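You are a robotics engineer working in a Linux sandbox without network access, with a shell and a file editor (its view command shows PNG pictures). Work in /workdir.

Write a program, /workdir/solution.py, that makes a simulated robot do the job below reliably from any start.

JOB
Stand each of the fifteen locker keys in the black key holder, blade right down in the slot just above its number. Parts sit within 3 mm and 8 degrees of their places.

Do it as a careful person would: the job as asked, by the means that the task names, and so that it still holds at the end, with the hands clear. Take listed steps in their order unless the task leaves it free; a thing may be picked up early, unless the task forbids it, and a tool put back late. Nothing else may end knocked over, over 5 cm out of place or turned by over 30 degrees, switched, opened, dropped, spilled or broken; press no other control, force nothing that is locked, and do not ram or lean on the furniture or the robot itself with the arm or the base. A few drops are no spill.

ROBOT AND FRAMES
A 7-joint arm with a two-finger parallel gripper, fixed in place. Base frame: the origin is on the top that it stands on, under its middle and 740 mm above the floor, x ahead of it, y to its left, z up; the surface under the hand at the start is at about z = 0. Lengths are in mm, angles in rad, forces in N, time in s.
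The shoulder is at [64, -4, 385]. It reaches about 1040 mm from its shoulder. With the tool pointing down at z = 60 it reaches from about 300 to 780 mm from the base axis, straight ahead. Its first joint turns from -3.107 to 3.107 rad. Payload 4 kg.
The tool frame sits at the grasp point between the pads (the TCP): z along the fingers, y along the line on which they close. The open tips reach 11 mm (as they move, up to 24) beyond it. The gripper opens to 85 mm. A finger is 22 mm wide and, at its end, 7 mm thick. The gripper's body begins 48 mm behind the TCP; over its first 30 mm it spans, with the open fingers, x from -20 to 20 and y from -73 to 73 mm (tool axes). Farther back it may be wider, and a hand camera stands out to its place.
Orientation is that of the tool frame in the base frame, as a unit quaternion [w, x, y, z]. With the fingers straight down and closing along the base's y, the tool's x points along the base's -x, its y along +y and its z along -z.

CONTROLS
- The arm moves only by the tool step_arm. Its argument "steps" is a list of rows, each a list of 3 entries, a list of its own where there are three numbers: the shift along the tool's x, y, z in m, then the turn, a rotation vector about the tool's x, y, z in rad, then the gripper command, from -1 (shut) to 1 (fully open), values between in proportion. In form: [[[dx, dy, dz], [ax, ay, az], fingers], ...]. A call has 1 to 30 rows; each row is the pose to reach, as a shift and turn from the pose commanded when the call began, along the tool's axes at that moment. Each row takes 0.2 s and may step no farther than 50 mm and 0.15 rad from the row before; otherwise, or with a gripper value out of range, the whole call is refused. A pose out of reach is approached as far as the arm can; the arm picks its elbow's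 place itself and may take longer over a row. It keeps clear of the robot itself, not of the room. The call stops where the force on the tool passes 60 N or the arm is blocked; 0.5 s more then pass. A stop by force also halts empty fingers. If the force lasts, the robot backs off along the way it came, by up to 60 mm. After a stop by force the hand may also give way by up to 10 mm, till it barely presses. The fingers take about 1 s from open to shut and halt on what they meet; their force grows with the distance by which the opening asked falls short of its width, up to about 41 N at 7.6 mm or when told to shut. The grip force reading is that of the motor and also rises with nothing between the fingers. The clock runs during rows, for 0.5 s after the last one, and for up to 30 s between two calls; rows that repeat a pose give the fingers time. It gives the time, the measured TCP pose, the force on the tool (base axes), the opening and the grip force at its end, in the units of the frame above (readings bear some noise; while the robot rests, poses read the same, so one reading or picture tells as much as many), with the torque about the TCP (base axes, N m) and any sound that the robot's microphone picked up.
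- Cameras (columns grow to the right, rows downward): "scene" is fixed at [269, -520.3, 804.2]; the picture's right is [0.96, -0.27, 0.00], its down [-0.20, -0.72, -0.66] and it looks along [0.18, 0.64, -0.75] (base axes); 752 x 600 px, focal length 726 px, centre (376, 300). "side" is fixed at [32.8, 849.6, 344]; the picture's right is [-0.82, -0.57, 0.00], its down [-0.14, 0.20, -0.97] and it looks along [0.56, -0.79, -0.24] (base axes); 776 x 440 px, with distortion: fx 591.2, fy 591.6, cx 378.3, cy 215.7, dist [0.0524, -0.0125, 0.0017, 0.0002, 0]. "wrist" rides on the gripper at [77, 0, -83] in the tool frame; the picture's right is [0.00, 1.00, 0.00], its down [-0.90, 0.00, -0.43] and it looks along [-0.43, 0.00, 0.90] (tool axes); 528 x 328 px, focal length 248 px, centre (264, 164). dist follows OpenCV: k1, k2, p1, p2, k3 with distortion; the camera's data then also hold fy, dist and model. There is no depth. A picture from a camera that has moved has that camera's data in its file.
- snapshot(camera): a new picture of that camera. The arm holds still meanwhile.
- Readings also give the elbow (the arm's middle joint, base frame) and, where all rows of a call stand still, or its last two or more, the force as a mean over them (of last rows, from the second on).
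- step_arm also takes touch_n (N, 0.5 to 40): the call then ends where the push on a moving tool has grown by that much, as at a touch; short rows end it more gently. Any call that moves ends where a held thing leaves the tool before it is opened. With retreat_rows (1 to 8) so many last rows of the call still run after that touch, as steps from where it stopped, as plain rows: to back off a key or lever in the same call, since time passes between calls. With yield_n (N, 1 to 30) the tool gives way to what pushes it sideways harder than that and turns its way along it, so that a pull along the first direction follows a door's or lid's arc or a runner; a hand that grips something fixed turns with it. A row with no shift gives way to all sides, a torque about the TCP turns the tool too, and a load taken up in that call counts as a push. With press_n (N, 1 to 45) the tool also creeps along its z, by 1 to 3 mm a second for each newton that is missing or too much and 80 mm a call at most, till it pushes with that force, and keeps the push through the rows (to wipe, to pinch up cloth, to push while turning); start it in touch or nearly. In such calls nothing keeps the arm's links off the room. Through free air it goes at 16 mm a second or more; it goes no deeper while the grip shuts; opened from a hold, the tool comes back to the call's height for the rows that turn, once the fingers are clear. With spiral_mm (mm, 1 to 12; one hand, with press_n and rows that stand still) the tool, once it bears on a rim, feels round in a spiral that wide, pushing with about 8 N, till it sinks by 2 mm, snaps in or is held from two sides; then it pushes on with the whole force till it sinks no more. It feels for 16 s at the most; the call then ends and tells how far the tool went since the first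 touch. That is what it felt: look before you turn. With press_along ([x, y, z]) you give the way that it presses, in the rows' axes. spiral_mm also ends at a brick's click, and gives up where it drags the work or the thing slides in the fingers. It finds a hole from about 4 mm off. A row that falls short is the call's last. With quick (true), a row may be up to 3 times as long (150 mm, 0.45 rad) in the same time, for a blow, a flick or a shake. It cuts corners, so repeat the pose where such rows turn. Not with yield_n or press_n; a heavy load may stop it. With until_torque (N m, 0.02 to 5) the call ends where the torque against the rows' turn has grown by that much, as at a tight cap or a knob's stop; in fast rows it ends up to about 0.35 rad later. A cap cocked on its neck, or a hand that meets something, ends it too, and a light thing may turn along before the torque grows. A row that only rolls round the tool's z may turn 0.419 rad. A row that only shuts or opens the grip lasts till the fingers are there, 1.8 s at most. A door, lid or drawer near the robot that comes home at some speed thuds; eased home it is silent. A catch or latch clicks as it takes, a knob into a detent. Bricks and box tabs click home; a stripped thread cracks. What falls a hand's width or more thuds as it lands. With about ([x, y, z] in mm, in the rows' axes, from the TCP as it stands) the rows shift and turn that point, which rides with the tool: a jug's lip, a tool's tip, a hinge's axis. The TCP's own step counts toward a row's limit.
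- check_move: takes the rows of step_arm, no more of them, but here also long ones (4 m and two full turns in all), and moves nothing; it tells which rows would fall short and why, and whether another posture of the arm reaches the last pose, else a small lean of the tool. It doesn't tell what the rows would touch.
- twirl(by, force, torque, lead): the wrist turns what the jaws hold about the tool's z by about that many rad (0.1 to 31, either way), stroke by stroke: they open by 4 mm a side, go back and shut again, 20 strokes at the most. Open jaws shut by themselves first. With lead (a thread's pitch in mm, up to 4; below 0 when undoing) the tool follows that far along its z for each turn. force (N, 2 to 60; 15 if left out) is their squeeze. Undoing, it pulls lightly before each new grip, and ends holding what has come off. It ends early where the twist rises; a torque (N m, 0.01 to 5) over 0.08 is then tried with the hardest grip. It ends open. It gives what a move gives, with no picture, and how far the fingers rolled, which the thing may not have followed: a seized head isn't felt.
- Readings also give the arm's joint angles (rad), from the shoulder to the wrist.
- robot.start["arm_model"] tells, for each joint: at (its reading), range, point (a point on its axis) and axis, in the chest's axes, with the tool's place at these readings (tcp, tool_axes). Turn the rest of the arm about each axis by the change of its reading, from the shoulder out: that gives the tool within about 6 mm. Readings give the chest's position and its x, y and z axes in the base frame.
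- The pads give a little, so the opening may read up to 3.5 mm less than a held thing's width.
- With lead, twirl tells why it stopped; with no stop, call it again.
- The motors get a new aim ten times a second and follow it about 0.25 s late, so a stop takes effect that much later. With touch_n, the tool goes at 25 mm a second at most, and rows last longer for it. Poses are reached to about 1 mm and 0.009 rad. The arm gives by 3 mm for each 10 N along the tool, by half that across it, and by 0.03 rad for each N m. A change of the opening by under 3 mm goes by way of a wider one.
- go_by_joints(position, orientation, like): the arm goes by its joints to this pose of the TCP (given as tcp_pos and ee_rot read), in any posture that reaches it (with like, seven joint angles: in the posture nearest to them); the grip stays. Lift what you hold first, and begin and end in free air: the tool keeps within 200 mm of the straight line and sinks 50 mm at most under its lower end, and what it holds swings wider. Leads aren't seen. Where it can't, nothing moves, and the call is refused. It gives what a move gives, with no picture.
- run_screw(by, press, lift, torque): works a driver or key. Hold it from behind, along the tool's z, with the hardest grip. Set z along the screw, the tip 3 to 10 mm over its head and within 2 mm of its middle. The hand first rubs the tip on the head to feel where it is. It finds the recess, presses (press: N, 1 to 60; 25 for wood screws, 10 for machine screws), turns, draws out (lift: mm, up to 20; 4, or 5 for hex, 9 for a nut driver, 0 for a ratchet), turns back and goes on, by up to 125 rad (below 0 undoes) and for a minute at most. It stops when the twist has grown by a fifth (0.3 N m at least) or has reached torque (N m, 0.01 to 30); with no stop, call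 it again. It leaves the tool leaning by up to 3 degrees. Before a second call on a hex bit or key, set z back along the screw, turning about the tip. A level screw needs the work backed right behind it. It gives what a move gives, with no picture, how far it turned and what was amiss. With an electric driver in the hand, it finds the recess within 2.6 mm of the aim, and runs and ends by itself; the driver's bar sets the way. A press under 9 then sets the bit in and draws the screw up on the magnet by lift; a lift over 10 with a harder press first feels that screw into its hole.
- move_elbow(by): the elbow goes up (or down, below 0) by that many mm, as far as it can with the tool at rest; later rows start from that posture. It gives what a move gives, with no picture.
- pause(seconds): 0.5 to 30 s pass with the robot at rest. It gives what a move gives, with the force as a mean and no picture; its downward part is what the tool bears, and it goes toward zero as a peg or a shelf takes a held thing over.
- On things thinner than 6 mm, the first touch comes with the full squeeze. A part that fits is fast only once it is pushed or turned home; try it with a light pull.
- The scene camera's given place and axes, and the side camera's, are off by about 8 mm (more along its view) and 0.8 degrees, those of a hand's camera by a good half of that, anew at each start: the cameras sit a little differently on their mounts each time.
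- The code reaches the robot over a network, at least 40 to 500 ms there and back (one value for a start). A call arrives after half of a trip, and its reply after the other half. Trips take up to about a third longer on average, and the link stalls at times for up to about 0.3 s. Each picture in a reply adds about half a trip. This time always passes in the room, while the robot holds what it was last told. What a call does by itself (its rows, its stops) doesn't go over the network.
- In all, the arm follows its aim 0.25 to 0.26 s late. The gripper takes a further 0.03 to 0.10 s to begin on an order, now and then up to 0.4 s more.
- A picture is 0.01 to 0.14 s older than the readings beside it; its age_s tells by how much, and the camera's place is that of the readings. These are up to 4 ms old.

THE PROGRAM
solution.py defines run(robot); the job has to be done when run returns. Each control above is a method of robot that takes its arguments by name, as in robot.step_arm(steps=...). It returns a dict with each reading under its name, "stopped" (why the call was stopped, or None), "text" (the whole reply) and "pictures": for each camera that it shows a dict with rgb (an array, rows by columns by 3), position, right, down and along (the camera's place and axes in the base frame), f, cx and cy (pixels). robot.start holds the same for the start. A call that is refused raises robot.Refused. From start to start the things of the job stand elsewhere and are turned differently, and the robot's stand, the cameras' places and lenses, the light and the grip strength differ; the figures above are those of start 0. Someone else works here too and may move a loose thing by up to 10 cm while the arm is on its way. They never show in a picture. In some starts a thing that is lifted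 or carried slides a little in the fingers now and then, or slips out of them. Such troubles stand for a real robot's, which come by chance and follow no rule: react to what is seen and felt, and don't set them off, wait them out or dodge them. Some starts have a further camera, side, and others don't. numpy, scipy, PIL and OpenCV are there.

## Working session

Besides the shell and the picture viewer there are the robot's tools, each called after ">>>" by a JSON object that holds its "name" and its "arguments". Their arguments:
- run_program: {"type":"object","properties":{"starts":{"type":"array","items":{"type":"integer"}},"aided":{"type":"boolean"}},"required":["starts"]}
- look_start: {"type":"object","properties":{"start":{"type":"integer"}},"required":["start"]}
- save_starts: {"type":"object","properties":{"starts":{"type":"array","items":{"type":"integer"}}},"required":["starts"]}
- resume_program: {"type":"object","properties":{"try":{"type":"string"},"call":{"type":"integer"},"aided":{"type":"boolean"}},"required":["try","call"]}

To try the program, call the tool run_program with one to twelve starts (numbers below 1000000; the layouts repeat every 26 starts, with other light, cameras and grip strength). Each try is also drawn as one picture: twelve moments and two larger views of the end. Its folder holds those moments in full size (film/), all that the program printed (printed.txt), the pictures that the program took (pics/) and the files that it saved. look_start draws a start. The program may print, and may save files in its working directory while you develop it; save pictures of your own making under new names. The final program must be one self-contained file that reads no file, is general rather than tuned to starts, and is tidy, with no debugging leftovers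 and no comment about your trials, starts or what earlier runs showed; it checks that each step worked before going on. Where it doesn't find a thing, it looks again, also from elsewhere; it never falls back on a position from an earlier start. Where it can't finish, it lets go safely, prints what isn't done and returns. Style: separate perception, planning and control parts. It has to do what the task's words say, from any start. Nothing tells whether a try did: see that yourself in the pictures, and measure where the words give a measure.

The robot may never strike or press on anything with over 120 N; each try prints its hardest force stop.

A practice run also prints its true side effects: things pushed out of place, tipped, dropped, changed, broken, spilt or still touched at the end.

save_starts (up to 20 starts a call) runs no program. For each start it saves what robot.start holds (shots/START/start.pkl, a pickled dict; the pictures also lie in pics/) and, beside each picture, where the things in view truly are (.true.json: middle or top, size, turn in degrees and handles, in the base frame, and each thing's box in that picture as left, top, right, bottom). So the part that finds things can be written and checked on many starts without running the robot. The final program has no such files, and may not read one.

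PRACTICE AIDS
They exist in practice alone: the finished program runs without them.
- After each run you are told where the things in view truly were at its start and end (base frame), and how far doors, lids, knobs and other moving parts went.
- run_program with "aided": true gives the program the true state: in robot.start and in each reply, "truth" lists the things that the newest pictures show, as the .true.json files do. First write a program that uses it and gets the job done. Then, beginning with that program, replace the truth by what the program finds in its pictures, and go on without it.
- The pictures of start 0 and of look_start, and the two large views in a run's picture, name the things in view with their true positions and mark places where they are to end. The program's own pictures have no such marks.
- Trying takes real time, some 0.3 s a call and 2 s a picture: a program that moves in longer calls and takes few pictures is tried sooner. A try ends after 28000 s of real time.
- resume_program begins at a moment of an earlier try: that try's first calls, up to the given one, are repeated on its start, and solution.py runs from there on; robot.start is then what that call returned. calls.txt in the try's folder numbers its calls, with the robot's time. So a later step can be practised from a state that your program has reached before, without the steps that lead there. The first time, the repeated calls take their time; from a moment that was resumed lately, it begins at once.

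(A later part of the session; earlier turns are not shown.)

>>> {"name": "run_program", "arguments": {"starts": [54,55,56,57,58,59,60,61,62,63,64,65]}}

```text
start 54: the program ran to its end; ended at 738 s after 442 calls; force stops 0; side effects: none; picture: runs/022_start54/film.png
truly, at the start (base frame, mm): locker one key middle [255.0, 178.0, 6.0], turned -104.0 degrees; locker two key middle [511.0, 310.0, 6.0], turned -145.0 degrees; locker three key middle [573.0, 315.0, 6.0], turned -134.0 degrees; locker four key middle [435.0, 297.0, 6.0], turned 143.0 degrees; locker five key middle [256.0, 51.0, 6.0], turned -155.0 degrees; locker six key middle [546.0, -109.0, 6.0], turned -150.0 degrees; locker seven key middle [808.0, 163.0, 6.0], turned -149.0 degrees; locker eight key middle [370.0, -142.0, 6.0], turned -171.0 degrees; locker nine key middle [720.0, 143.0, 6.0], turned -106.0 degrees; locker ten key middle [296.0, -93.0, 6.0], turned -125.0 degrees; locker eleven key middle [312.0, 107.0, 6.0], turned -31.0 degrees; locker twelve key middle [674.0, 319.0, 6.0], turned -131.0 degrees; locker thirteen key middle [327.0, -20.0, 6.0], turned -141.0 degrees; locker fourteen key middle [363.0, 162.0, 6.0], turned 136.0 degrees; locker fifteen key middle [664.0, 208.0, 6.0], turned -141.0 degrees
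truly, at the end (base frame, mm): locker one key middle [619.0, 122.0, 35.0], turned -135.0 degrees; locker two key middle [582.0, 85.0, 35.0], turned -136.0 degrees; locker three key middle [545.0, 48.0, 35.0], turned -135.0 degrees; locker four key middle [509.0, 11.0, 35.0], turned -136.0 degrees; locker five key middle [472.0, -25.0, 35.0], turned -135.0 degrees; locker six key middle [579.0, 161.0, 35.0], turned -135.0 degrees; locker seven key middle [543.0, 125.0, 35.0], turned -135.0 degrees; locker eight key middle [506.0, 88.0, 35.0], turned -135.0 degrees; locker nine key middle [469.0, 51.0, 35.0], turned -135.0 degrees; locker ten key middle [432.0, 14.0, 35.0], turned -135.0 degrees; locker eleven key middle [540.0, 201.0, 35.0], turned -135.0 degrees; locker twelve key middle [503.0, 164.0, 35.0], turned -136.0 degrees; locker thirteen key middle [466.0, 128.0, 35.0], turned -135.0 degrees; locker fourteen key middle [429.0, 91.0, 35.0], turned -135.0 degrees; locker fifteen key middle [392.0, 55.0, 35.0], turned -135.0 degrees
All keys stand in their slots.

start 55: the program ran to its end; ended at 809 s after 470 calls; force stops 0; side effects: none; picture: runs/022_start55/film.png
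truly, at the start (base frame, mm): locker one key middle [288.0, -148.0, 6.0], turned -136.0 degrees; locker two key middle [748.0, -182.0, 6.0], turned 171.0 degrees; locker three key middle [620.0, -75.0, 6.0], turned -151.0 degrees; locker four key middle [476.0, -99.0, 6.0], turned 91.0 degrees; locker five key middle [280.0, -291.0, 6.0], turned -178.0 degrees; locker six key middle [322.0, -478.0, 6.0], turned 135.0 degrees; locker seven key middle [773.0, -365.0, 6.0], turned 162.0 degrees; locker eight key middle [263.0, -371.0, 6.0], turned -176.0 degrees; locker nine key middle [608.0, -487.0, 6.0], turned -171.0 degrees; locker ten key middle [201.0, -397.0, 6.0], turned -176.0 degrees; locker eleven key middle [362.0, -119.0, 6.0], turned -107.0 degrees; locker twelve key middle [771.0, -273.0, 6.0], turned -147.0 degrees; locker thirteen key middle [151.0, -232.0, 6.0], turned 160.0 degrees; locker fourteen key middle [547.0, -161.0, 6.0], turned 93.0 degrees; locker fifteen key middle [680.0, -172.0, 6.0], turned 153.0 degrees
truly, at the end (base frame, mm): locker one key middle [574.0, -351.0, 35.0], turned 180.0 degrees; locker two key middle [522.0, -351.0, 35.0], turned -180.0 degrees; locker three key middle [470.0, -351.0, 35.0], turned -180.0 degrees; locker four key middle [418.0, -351.0, 35.0], turned 180.0 degrees; locker five key middle [366.0, -351.0, 35.0], turned -180.0 degrees; locker six key middle [574.0, -295.0, 35.0], turned -180.0 degrees; locker seven key middle [522.0, -295.0, 35.0], turned 180.0 degrees; locker eight key middle [470.0, -295.0, 35.0], turned 180.0 degrees; locker nine key middle [418.0, -295.0, 35.0], turned -180.0 degrees; locker ten key middle [366.0, -295.0, 35.0], turned 180.0 degrees; locker eleven key middle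 [574.0, -239.0, 35.0], turned 180.0 degrees; locker twelve key middle [522.0, -239.0, 35.0], turned -180.0 degrees; locker thirteen key middle [470.0, -239.0, 35.0], turned -180.0 degrees; locker fourteen key middle [418.0, -239.0, 35.0], turned 180.0 degrees; locker fifteen key middle [366.0, -239.0, 35.0], turned 180.0 degrees
Key 5: the fingers did not close on the key
All keys stand in their slots.

start 56: the program ran to its end; ended at 833 s after 452 calls; force stops 0; side effects: none; picture: runs/022_start56/film.png
truly, at the start (base frame, mm): locker one key middle [371.0, 97.0, 6.0], turned -104.0 degrees; locker two key middle [580.0, 493.0, 6.0], turned -144.0 degrees; locker three key middle [616.0, 388.0, 6.0], turned -123.0 degrees; locker four key middle [505.0, 353.0, 6.0], turned 112.0 degrees; locker five key middle [432.0, 24.0, 6.0], turned -150.0 degrees; locker six key middle [548.0, -52.0, 6.0], turned -172.0 degrees; locker seven key middle [862.0, 311.0, 6.0], turned -96.0 degrees; locker eight key middle [485.0, -133.0, 6.0], turned -145.0 degrees; locker nine key middle [837.0, 186.0, 6.0], turned -148.0 degrees; locker ten key middle [430.0, -70.0, 6.0], turned -157.0 degrees; locker eleven key middle [389.0, 238.0, 6.0], turned -42.0 degrees; locker twelve key middle [760.0, 412.0, 6.0], turned -117.0 degrees; locker thirteen key middle [314.0, 204.0, 6.0], turned -152.0 degrees; locker fourteen key middle [481.0, 268.0, 6.0], turned 161.0 degrees; locker fifteen key middle [683.0, 313.0, 6.0], turned -113.0 degrees
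truly, at the end (base frame, mm): locker one key middle [690.0, 193.0, 35.0], turned -135.0 degrees; locker two key middle [653.0, 156.0, 35.0], turned -135.0 degrees; locker three key middle [616.0, 119.0, 35.0], turned -135.0 degrees; locker four key middle [580.0, 83.0, 35.0], turned -135.0 degrees; locker five key middle [542.0, 46.0, 35.0], turned -135.0 degrees; locker six key middle [650.0, 233.0, 35.0], turned -135.0 degrees; locker seven key middle [614.0, 196.0, 35.0], turned -135.0 degrees; locker eight key middle [577.0, 159.0, 35.0], turned -135.0 degrees; locker nine key middle [540.0, 122.0, 35.0], turned -135.0 degrees; locker ten key middle [503.0, 86.0, 35.0], turned -135.0 degrees; locker eleven key middle [611.0, 272.0, 35.0], turned -135.0 degrees; locker twelve key middle [574.0, 236.0, 35.0], turned -135.0 degrees; locker thirteen key middle [537.0, 199.0, 35.0], turned -135.0 degrees; locker fourteen key middle [500.0, 162.0, 35.0], turned -135.0 degrees; locker fifteen key middle [464.0, 125.0, 35.0], turned -135.0 degrees; brass bush middle [181.0, -40.0, 14.0], turned -135.0 degrees
All keys stand in their slots.

start 57: the program ran to its end; ended at 797 s after 482 calls; force stops 0; side effects: none; picture: runs/022_start57/film.png
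truly, at the start (base frame, mm): locker one key middle [366.0, 132.0, 6.0], turned -139.0 degrees; locker two key middle [559.0, 458.0, 6.0], turned -106.0 degrees; locker three key middle [459.0, 390.0, 6.0], turned -146.0 degrees; locker four key middle [611.0, 368.0, 6.0], turned 114.0 degrees; locker five key middle [413.0, 31.0, 6.0], turned -153.0 degrees; locker six key middle [546.0, -58.0, 6.0], turned -165.0 degrees; locker seven key middle [874.0, 311.0, 6.0], turned -138.0 degrees; locker eight key middle [471.0, -148.0, 6.0], turned -123.0 degrees; locker nine key middle [785.0, 201.0, 6.0], turned -142.0 degrees; locker ten key middle [357.0, -57.0, 6.0], turned -143.0 degrees; locker eleven key middle [398.0, 205.0, 6.0], turned -64.0 degrees; locker twelve key middle [776.0, 363.0, 6.0], turned -135.0 degrees; locker thirteen key middle [270.0, 114.0, 6.0], turned -160.0 degrees; locker fourteen key middle [516.0, 342.0, 6.0], turned 153.0 degrees; locker fifteen key middle [749.0, 311.0, 6.0], turned -108.0 degrees
truly, at the end (base frame, mm): locker one key middle [689.0, 193.0, 35.0], turned -135.0 degrees; locker two key middle [653.0, 157.0, 35.0], turned -135.0 degrees; locker three key middle [616.0, 120.0, 35.0], turned -135.0 degrees; locker four key middle [579.0, 83.0, 35.0], turned -135.0 degrees; locker five key middle [542.0, 45.0, 35.0], turned -134.0 degrees; locker six key middle [650.0, 232.0, 35.0], turned -135.0 degrees; locker seven key middle [613.0, 196.0, 35.0], turned -135.0 degrees; locker eight key middle [577.0, 159.0, 35.0], turned -135.0 degrees; locker nine key middle [540.0, 122.0, 35.0], turned -135.0 degrees; locker ten key middle [503.0, 85.0, 35.0], turned -135.0 degrees; locker eleven key middle [610.0, 272.0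, 35.0], turned -135.0 degrees; locker twelve key middle [574.0, 235.0, 35.0], turned -135.0 degrees; locker thirteen key middle [537.0, 199.0, 35.0], turned -135.0 degrees; locker fourteen key middle [500.0, 162.0, 35.0], turned -135.0 degrees; locker fifteen key middle [463.0, 125.0, 35.0], turned -135.0 degrees; brass bush middle [181.0, -40.0, 14.0], turned -135.0 degrees
All keys stand in their slots.

start 58: the program ran to its end; ended at 869 s after 493 calls; force stops 0; side effects: none; picture: runs/022_start58/film.png
truly, at the start (base frame, mm): locker one key middle [169.0, 280.0, 6.0], turned -75.0 degrees; locker two key middle [149.0, 659.0, 6.0], turned -89.0 degrees; locker three key middle [245.0, 686.0, 6.0], turned -104.0 degrees; locker four key middle [150.0, 573.0, 6.0], turned 152.0 degrees; locker five key middle [284.0, 264.0, 6.0], turned -89.0 degrees; locker six key middle [495.0, 361.0, 6.0], turned -109.0 degrees; locker seven key middle [542.0, 624.0, 6.0], turned -101.0 degrees; locker eight key middle [467.0, 265.0, 6.0], turned -100.0 degrees; locker nine key middle [411.0, 700.0, 6.0], turned -81.0 degrees; locker ten key middle [365.0, 247.0, 6.0], turned -100.0 degrees; locker eleven key middle [136.0, 469.0, 6.0], turned 12.0 degrees; locker twelve key middle [402.0, 794.0, 6.0], turned -93.0 degrees; locker thirteen key middle [296.0, 163.0, 6.0], turned -110.0 degrees; locker fourteen key middle [198.0, 492.0, 6.0], turned 165.0 degrees; locker fifteen key middle [334.0, 659.0, 6.0], turned -95.0 degrees; cable guard middle [386.0, 10.0, 20.0], turned -90.0 degrees
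truly, at the end (base frame, mm): locker one key middle [401.0, 574.0, 35.0], turned -90.0 degrees; locker two key middle [401.0, 522.0, 35.0], turned -90.0 degrees; locker three key middle [401.0, 470.0, 35.0], turned -90.0 degrees; locker four key middle [401.0, 418.0, 35.0], turned -90.0 degrees; locker five key middle [401.0, 366.0, 35.0], turned -90.0 degrees; locker six key middle [345.0, 574.0, 35.0], turned -90.0 degrees; locker seven key middle [345.0, 522.0, 35.0], turned -90.0 degrees; locker eight key middle [345.0, 470.0, 35.0], turned -90.0 degrees; locker nine key middle [345.0, 418.0, 35.0], turned -90.0 degrees; locker ten key middle [345.0, 366.0, 35.0], turned -90.0 degrees; locker eleven key middle [289.0, 574.0, 35.0], turned -90.0 degrees; locker twelve key middle [289.0, 522.0, 35.0], turned -90.0 degrees; locker thirteen key middle [289.0, 470.0, 35.0], turned -90.0 degrees; locker fourteen key middle [289.0, 418.0, 35.0], turned -90.0 degrees; locker fifteen key middle [289.0, 366.0, 35.0], turned -90.0 degrees; brass bush middle [206.0, 50.0, 14.0], turned -90.0 degrees
All keys stand in their slots.

start 59: the program ran to its end; ended at 918 s after 481 calls; force stops 0; side effects: none; picture: runs/022_start59/film.png
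truly, at the start (base frame, mm): locker one key middle [279.0, -211.0, 6.0], turned -152.0 degrees; locker two key middle [783.0, -221.0, 6.0], turned 174.0 degrees; locker three key middle [639.0, -204.0, 6.0], turned -158.0 degrees; locker four key middle [510.0, -138.0, 6.0], turned 97.0 degrees; locker five key middle [269.0, -315.0, 6.0], turned 151.0 degrees; locker six key middle [299.0, -493.0, 6.0], turned -168.0 degrees; locker seven key middle [804.0, -351.0, 6.0], turned 165.0 degrees; locker eight key middle [261.0, -407.0, 6.0], turned 169.0 degrees; locker nine key middle [675.0, -511.0, 6.0], turned -130.0 degrees; locker ten key middle [185.0, -309.0, 6.0], turned -170.0 degrees; locker eleven key middle [376.0, -172.0, 6.0], turned -113.0 degrees; locker twelve key middle [776.0, -440.0, 6.0], turned 173.0 degrees; locker thirteen key middle [152.0, -223.0, 6.0], turned 177.0 degrees; locker fourteen key middle [523.0, -196.0, 6.0], turned 75.0 degrees; locker fifteen key middle [657.0, -418.0, 6.0], turned 171.0 degrees
truly, at the end (base frame, mm): locker one key middle [574.0, -401.0, 35.0], turned 180.0 degrees; locker two key middle [522.0, -401.0, 35.0], turned -180.0 degrees; locker three key middle [470.0, -401.0, 35.0], turned -180.0 degrees; locker four key middle [418.0, -401.0, 35.0], turned 179.0 degrees; locker five key middle [366.0, -401.0, 35.0], turned -180.0 degrees; locker six key middle [574.0, -345.0, 35.0], turned 180.0 degrees; locker seven key middle [522.0, -345.0, 35.0], turned -180.0 degrees; locker eight key middle [470.0, -345.0, 35.0], turned 180.0 degrees; locker nine key middle [418.0, -345.0, 35.0], turned 180.0 degrees; locker ten key middle [366.0, -345.0, 35.0], turned 180.0 degrees; locker eleven key middle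 [574.0, -289.0, 35.0], turned -180.0 degrees; locker twelve key middle [522.0, -289.0, 35.0], turned 180.0 degrees; locker thirteen key middle [470.0, -289.0, 35.0], turned 179.0 degrees; locker fourteen key middle [418.0, -289.0, 35.0], turned -180.0 degrees; locker fifteen key middle [366.0, -289.0, 35.0], turned 179.0 degrees
All keys stand in their slots.

start 60: the program ran to its end; ended at 883 s after 506 calls; force stops 0; side effects: none; picture: runs/022_start60/film.png
truly, at the start (base frame, mm): locker one key middle [198.0, 248.0, 6.0], turned -69.0 degrees; locker two key middle [139.0, 651.0, 6.0], turned -54.0 degrees; locker three key middle [238.0, 692.0, 6.0], turned -46.0 degrees; locker four key middle [144.0, 509.0, 6.0], turned -177.0 degrees; locker five key middle [325.0, 268.0, 6.0], turned -119.0 degrees; locker six key middle [412.0, 289.0, 6.0], turned -97.0 degrees; locker seven key middle [516.0, 711.0, 6.0], turned -99.0 degrees; locker eight key middle [434.0, 180.0, 6.0], turned -87.0 degrees; locker nine key middle [514.0, 604.0, 6.0], turned -48.0 degrees; locker ten key middle [327.0, 192.0, 6.0], turned -69.0 degrees; locker eleven key middle [187.0, 364.0, 6.0], turned 0.0 degrees; locker twelve key middle [452.0, 776.0, 6.0], turned -66.0 degrees; locker thirteen key middle [198.0, 179.0, 6.0], turned -96.0 degrees; locker fourteen key middle [205.0, 505.0, 6.0], turned -165.0 degrees; locker fifteen key middle [404.0, 652.0, 6.0], turned -103.0 degrees; cable guard middle [386.0, 10.0, 20.0], turned -90.0 degrees
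truly, at the end (base frame, mm): locker one key middle [401.0, 574.0, 35.0], turned -91.0 degrees; locker two key middle [401.0, 522.0, 35.0], turned -90.0 degrees; locker three key middle [401.0, 470.0, 35.0], turned -90.0 degrees; locker four key middle [401.0, 418.0, 35.0], turned -90.0 degrees; locker five key middle [401.0, 366.0, 35.0], turned -90.0 degrees; locker six key middle [345.0, 574.0, 35.0], turned -90.0 degrees; locker seven key middle [345.0, 522.0, 35.0], turned -90.0 degrees; locker eight key middle [345.0, 470.0, 35.0], turned -90.0 degrees; locker nine key middle [345.0, 418.0, 35.0], turned -90.0 degrees; locker ten key middle [345.0, 366.0, 35.0], turned -90.0 degrees; locker eleven key middle [289.0, 574.0, 35.0], turned -90.0 degrees; locker twelve key middle [289.0, 522.0, 35.0], turned -91.0 degrees; locker thirteen key middle [289.0, 470.0, 35.0], turned -90.0 degrees; locker fourteen key middle [289.0, 418.0, 35.0], turned -90.0 degrees; locker fifteen key middle [289.0, 366.0, 35.0], turned -91.0 degrees; brass bush middle [206.0, 50.0, 14.0], turned -90.0 degrees
Key 1: the fingers did not close on the key
All keys stand in their slots.

start 61: the program ran to its end; ended at 880 s after 516 calls; force stops 0; side effects: none; picture: runs/022_start61/film.png
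truly, at the start (base frame, mm): locker one key middle [286.0, 144.0, 6.0], turned -112.0 degrees; locker two key middle [559.0, 462.0, 6.0], turned -123.0 degrees; locker three key middle [579.0, 328.0, 6.0], turned -111.0 degrees; locker four key middle [477.0, 311.0, 6.0], turned 170.0 degrees; locker five key middle [304.0, 33.0, 6.0], turned -139.0 degrees; locker six key middle [412.0, -63.0, 6.0], turned -128.0 degrees; locker seven key middle [853.0, 251.0, 6.0], turned -139.0 degrees; locker eight key middle [475.0, -129.0, 6.0], turned -109.0 degrees; locker nine key middle [744.0, 75.0, 6.0], turned -107.0 degrees; locker ten key middle [348.0, 71.0, 6.0], turned -160.0 degrees; locker eleven key middle [375.0, 166.0, 6.0], turned -34.0 degrees; locker twelve key middle [660.0, 381.0, 6.0], turned -130.0 degrees; locker thirteen key middle [309.0, -114.0, 6.0], turned -137.0 degrees; locker fourteen key middle [421.0, 234.0, 6.0], turned 146.0 degrees; locker fifteen key middle [732.0, 275.0, 6.0], turned -152.0 degrees
truly, at the end (base frame, mm): locker one key middle [654.0, 158.0, 35.0], turned -135.0 degrees; locker two key middle [617.0, 121.0, 35.0], turned -135.0 degrees; locker three key middle [581.0, 84.0, 35.0], turned -135.0 degrees; locker four key middle [544.0, 47.0, 35.0], turned -135.0 degrees; locker five key middle [507.0, 10.0, 35.0], turned -135.0 degrees; locker six key middle [615.0, 197.0, 35.0], turned -135.0 degrees; locker seven key middle [578.0, 161.0, 35.0], turned -135.0 degrees; locker eight key middle [541.0, 124.0, 35.0], turned -134.0 degrees; locker nine key middle [505.0, 87.0, 35.0], turned -135.0 degrees; locker ten key middle [468.0, 50.0, 35.0], turned -135.0 degrees; locker eleven key middle [575.0, 237.0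, 35.0], turned -135.0 degrees; locker twelve key middle [538.0, 200.0, 35.0], turned -135.0 degrees; locker thirteen key middle [502.0, 163.0, 35.0], turned -135.0 degrees; locker fourteen key middle [465.0, 127.0, 35.0], turned -135.0 degrees; locker fifteen key middle [428.0, 90.0, 35.0], turned -135.0 degrees; brass bush middle [146.0, -75.0, 14.0], turned -135.0 degrees
All keys stand in their slots.

start 62: the program ran to its end; ended at 856 s after 497 calls; force stops 0; side effects: none; picture: runs/022_start62/film.png
truly, at the start (base frame, mm): locker one key middle [216.0, 253.0, 6.0], turned -96.0 degrees; locker two key middle [128.0, 657.0, 6.0], turned -74.0 degrees; locker three key middle [112.0, 567.0, 6.0], turned -54.0 degrees; locker four key middle [183.0, 549.0, 6.0], turned -159.0 degrees; locker five key middle [339.0, 243.0, 6.0], turned -105.0 degrees; locker six key middle [473.0, 259.0, 6.0], turned -101.0 degrees; locker seven key middle [505.0, 671.0, 6.0], turned -115.0 degrees; locker eight key middle [468.0, 186.0, 6.0], turned -94.0 degrees; locker nine key middle [424.0, 708.0, 6.0], turned -78.0 degrees; locker ten key middle [336.0, 173.0, 6.0], turned -92.0 degrees; locker eleven key middle [192.0, 390.0, 6.0], turned 19.0 degrees; locker twelve key middle [237.0, 637.0, 6.0], turned -60.0 degrees; locker thirteen key middle [223.0, 197.0, 6.0], turned -101.0 degrees; locker fourteen key middle [205.0, 465.0, 6.0], turned -178.0 degrees; locker fifteen key middle [293.0, 708.0, 6.0], turned -109.0 degrees; cable guard middle [386.0, 10.0, 20.0], turned -90.0 degrees
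truly, at the end (base frame, mm): locker one key middle [400.0, 575.0, 35.0], turned -90.0 degrees; locker two key middle [401.0, 522.0, 35.0], turned -90.0 degrees; locker three key middle [400.0, 470.0, 35.0], turned -90.0 degrees; locker four key middle [401.0, 418.0, 35.0], turned -90.0 degrees; locker five key middle [401.0, 367.0, 35.0], turned -90.0 degrees; locker six key middle [345.0, 574.0, 35.0], turned -90.0 degrees; locker seven key middle [345.0, 522.0, 35.0], turned -90.0 degrees; locker eight key middle [345.0, 470.0, 35.0], turned -90.0 degrees; locker nine key middle [345.0, 418.0, 35.0], turned -90.0 degrees; locker ten key middle [345.0, 367.0, 35.0], turned -90.0 degrees; locker eleven key middle [289.0, 575.0, 35.0], turned -90.0 degrees; locker twelve key middle [289.0, 523.0, 35.0], turned -90.0 degrees; locker thirteen key middle [289.0, 471.0, 35.0], turned -90.0 degrees; locker fourteen key middle [288.0, 419.0, 35.0], turned -90.0 degrees; locker fifteen key middle [289.0, 366.0, 35.0], turned -90.0 degrees; brass bush middle [206.0, 50.0, 14.0], turned -90.0 degrees
Key 5: the fingers did not close on the key
All keys stand in their slots.

start 63: the program ran to its end; ended at 888 s after 517 calls; force stops 0; side effects: none; picture: runs/022_start63/film.png
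truly, at the start (base frame, mm): locker one key middle [126.0, 354.0, 6.0], turned -48.0 degrees; locker two key middle [238.0, 757.0, 6.0], turned -104.0 degrees; locker three key middle [211.0, 686.0, 6.0], turned -66.0 degrees; locker four key middle [211.0, 597.0, 6.0], turned -169.0 degrees; locker five key middle [199.0, 250.0, 6.0], turned -108.0 degrees; locker six key middle [306.0, 246.0, 6.0], turned -115.0 degrees; locker seven key middle [405.0, 754.0, 6.0], turned -93.0 degrees; locker eight key middle [459.0, 155.0, 6.0], turned -105.0 degrees; locker nine key middle [472.0, 624.0, 6.0], turned -49.0 degrees; locker ten key middle [369.0, 190.0, 6.0], turned -89.0 degrees; locker eleven key middle [227.0, 323.0, 6.0], turned 15.0 degrees; locker twelve key middle [436.0, 688.0, 6.0], turned -76.0 degrees; locker thirteen key middle [233.0, 159.0, 6.0], turned -50.0 degrees; locker fourteen key middle [148.0, 466.0, 6.0], turned 172.0 degrees; locker fifteen key middle [285.0, 681.0, 6.0], turned -80.0 degrees
truly, at the end (base frame, mm): locker one key middle [401.0, 575.0, 35.0], turned -90.0 degrees; locker two key middle [401.0, 523.0, 35.0], turned -90.0 degrees; locker three key middle [401.0, 470.0, 35.0], turned -90.0 degrees; locker four key middle [401.0, 419.0, 35.0], turned -90.0 degrees; locker five key middle [401.0, 367.0, 35.0], turned -90.0 degrees; locker six key middle [345.0, 575.0, 35.0], turned -90.0 degrees; locker seven key middle [345.0, 523.0, 35.0], turned -90.0 degrees; locker eight key middle [345.0, 470.0, 35.0], turned -90.0 degrees; locker nine key middle [345.0, 419.0, 35.0], turned -90.0 degrees; locker ten key middle [345.0, 366.0, 35.0], turned -90.0 degrees; locker eleven key middle [289.0, 575.0, 35.0], turned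 -90.0 degrees; locker twelve key middle [289.0, 523.0, 35.0], turned -91.0 degrees; locker thirteen key middle [289.0, 470.0, 35.0], turned -90.0 degrees; locker fourteen key middle [289.0, 419.0, 35.0], turned -90.0 degrees; locker fifteen key middle [289.0, 366.0, 35.0], turned -90.0 degrees; brass bush middle [206.0, 50.0, 14.0], turned -90.0 degrees
All keys stand in their slots.

start 64: the program ran to its end; ended at 964 s after 506 calls; force stops 0; side effects: none; picture: runs/022_start64/film.png
truly, at the start (base frame, mm): locker one key middle [177.0, -421.0, 6.0], turned -107.0 degrees; locker two key middle [160.0, 50.0, 6.0], turned -83.0 degrees; locker three key middle [153.0, -15.0, 6.0], turned -69.0 degrees; locker four key middle [140.0, -231.0, 6.0], turned 167.0 degrees; locker five key middle [273.0, -420.0, 6.0], turned -126.0 degrees; locker six key middle [419.0, -415.0, 6.0], turned -88.0 degrees; locker seven key middle [459.0, 46.0, 6.0], turned -92.0 degrees; locker eight key middle [418.0, -486.0, 6.0], turned -117.0 degrees; locker nine key middle [510.0, -65.0, 6.0], turned -53.0 degrees; locker ten key middle [308.0, -492.0, 6.0], turned -95.0 degrees; locker eleven key middle [181.0, -337.0, 6.0], turned 21.0 degrees; locker twelve key middle [252.0, 48.0, 6.0], turned -109.0 degrees; locker thirteen key middle [221.0, -547.0, 6.0], turned -118.0 degrees; locker fourteen key middle [194.0, -134.0, 6.0], turned -179.0 degrees; locker fifteen key middle [355.0, -29.0, 6.0], turned -68.0 degrees
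truly, at the end (base frame, mm): locker one key middle [401.0, -126.0, 35.0], turned 90.0 degrees; locker two key middle [401.0, -178.0, 35.0], turned 90.0 degrees; locker three key middle [401.0, -230.0, 35.0], turned 91.0 degrees; locker four key middle [401.0, -282.0, 35.0], turned -90.0 degrees; locker five key middle [401.0, -334.0, 35.0], turned -90.0 degrees; locker six key middle [345.0, -126.0, 35.0], turned 90.0 degrees; locker seven key middle [345.0, -178.0, 35.0], turned 90.0 degrees; locker eight key middle [345.0, -230.0, 35.0], turned 90.0 degrees; locker nine key middle [345.0, -282.0, 35.0], turned -90.0 degrees; locker ten key middle [345.0, -334.0, 35.0], turned -90.0 degrees; locker eleven key middle [289.0, -126.0, 35.0], turned 90.0 degrees; locker twelve key middle [289.0, -178.0, 35.0], turned 90.0 degrees; locker thirteen key middle [289.0, -230.0, 35.0], turned 90.0 degrees; locker fourteen key middle [289.0, -282.0, 35.0], turned -90.0 degrees; locker fifteen key middle [289.0, -334.0, 35.0], turned -90.0 degrees
Key 9: the key slipped out of the fingers
All keys stand in their slots.

start 65: the program ran to its end; ended at 896 s after 483 calls; force stops 0; side effects: none; picture: runs/022_start65/film.png
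truly, at the start (base frame, mm): locker one key middle [326.0, 167.0, 6.0], turned -158.0 degrees; locker two key middle [554.0, 361.0, 6.0], turned -108.0 degrees; locker three key middle [634.0, 295.0, 6.0], turned -156.0 degrees; locker four key middle [471.0, 274.0, 6.0], turned 129.0 degrees; locker five key middle [340.0, 16.0, 6.0], turned -109.0 degrees; locker six key middle [469.0, -124.0, 6.0], turned -120.0 degrees; locker seven key middle [847.0, 242.0, 6.0], turned -107.0 degrees; locker eight key middle [433.0, -184.0, 6.0], turned -107.0 degrees; locker nine key middle [801.0, 52.0, 6.0], turned -146.0 degrees; locker ten key middle [401.0, -37.0, 6.0], turned -108.0 degrees; locker eleven key middle [408.0, 142.0, 6.0], turned -20.0 degrees; locker twelve key middle [759.0, 320.0, 6.0], turned -137.0 degrees; locker thirteen key middle [339.0, -142.0, 6.0], turned -166.0 degrees; locker fourteen key middle [504.0, 221.0, 6.0], turned 157.0 degrees; locker fifteen key middle [713.0, 229.0, 6.0], turned -159.0 degrees
truly, at the end (base frame, mm): locker one key middle [689.0, 122.0, 35.0], turned -135.0 degrees; locker two key middle [653.0, 86.0, 35.0], turned -135.0 degrees; locker three key middle [617.0, 49.0, 35.0], turned -135.0 degrees; locker four key middle [579.0, 13.0, 35.0], turned -135.0 degrees; locker five key middle [542.0, -24.0, 35.0], turned -135.0 degrees; locker six key middle [650.0, 162.0, 35.0], turned -135.0 degrees; locker seven key middle [614.0, 125.0, 35.0], turned -136.0 degrees; locker eight key middle [576.0, 89.0, 35.0], turned -135.0 degrees; locker nine key middle [540.0, 52.0, 35.0], turned -135.0 degrees; locker ten key middle [503.0, 15.0, 35.0], turned -135.0 degrees; locker eleven key middle [611.0, 202.0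, 35.0], turned -135.0 degrees; locker twelve key middle [573.0, 165.0, 35.0], turned -135.0 degrees; locker thirteen key middle [536.0, 128.0, 35.0], turned -135.0 degrees; locker fourteen key middle [500.0, 91.0, 35.0], turned -135.0 degrees; locker fifteen key middle [463.0, 55.0, 35.0], turned -135.0 degrees; brass bush middle [181.0, -110.0, 14.0], turned -135.0 degrees
Key 8: the key slipped out of the fingers
All keys stand in their slots.
```

```bash
cd /workdir; wc -l solution.py; md5sum solution.py; cat src/a_base.py src/b_see.py src/c_plan.py src/d_control.py | md5sum; cat build.sh; ls runs | tail -15; ls runs/022_start64
```

```text
1675 solution.py
3f69a5eb740d66a9661a86d9d101c50d  solution.py
3f69a5eb740d66a9661a86d9d101c50d  -
#!/bin/sh
cd /workdir
cat src/a_base.py src/b_see.py src/c_plan.py src/d_control.py > solution.py
[ "$1" = final ] || cat src/z_debug.py $1 >> solution.py
python3 -c "import solution" && rm -rf __pycache__
019_start7
020_start43
021_start3
022_start54
022_start55
022_start56
022_start57
022_start58
022_start59
022_start60
022_start61
022_start62
022_start63
022_start64
022_start65
calls.txt
film
film.png
pics
printed.txt
solution.py
```

```bash
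cd /workdir; for s in 55 60 62 64 65; do echo == $s; cat runs/022_start$s/printed.txt | head -30; done
```

```text
== 55
Key 5: the fingers did not close on the key
All keys stand in their slots.
== 60
Key 1: the fingers did not close on the key
All keys stand in their slots.
== 62
Key 5: the fingers did not close on the key
All keys stand in their slots.
== 64
Key 9: the key slipped out of the fingers
All keys stand in their slots.
== 65
Key 8: the key slipped out of the fingers
All keys stand in their slots.
```

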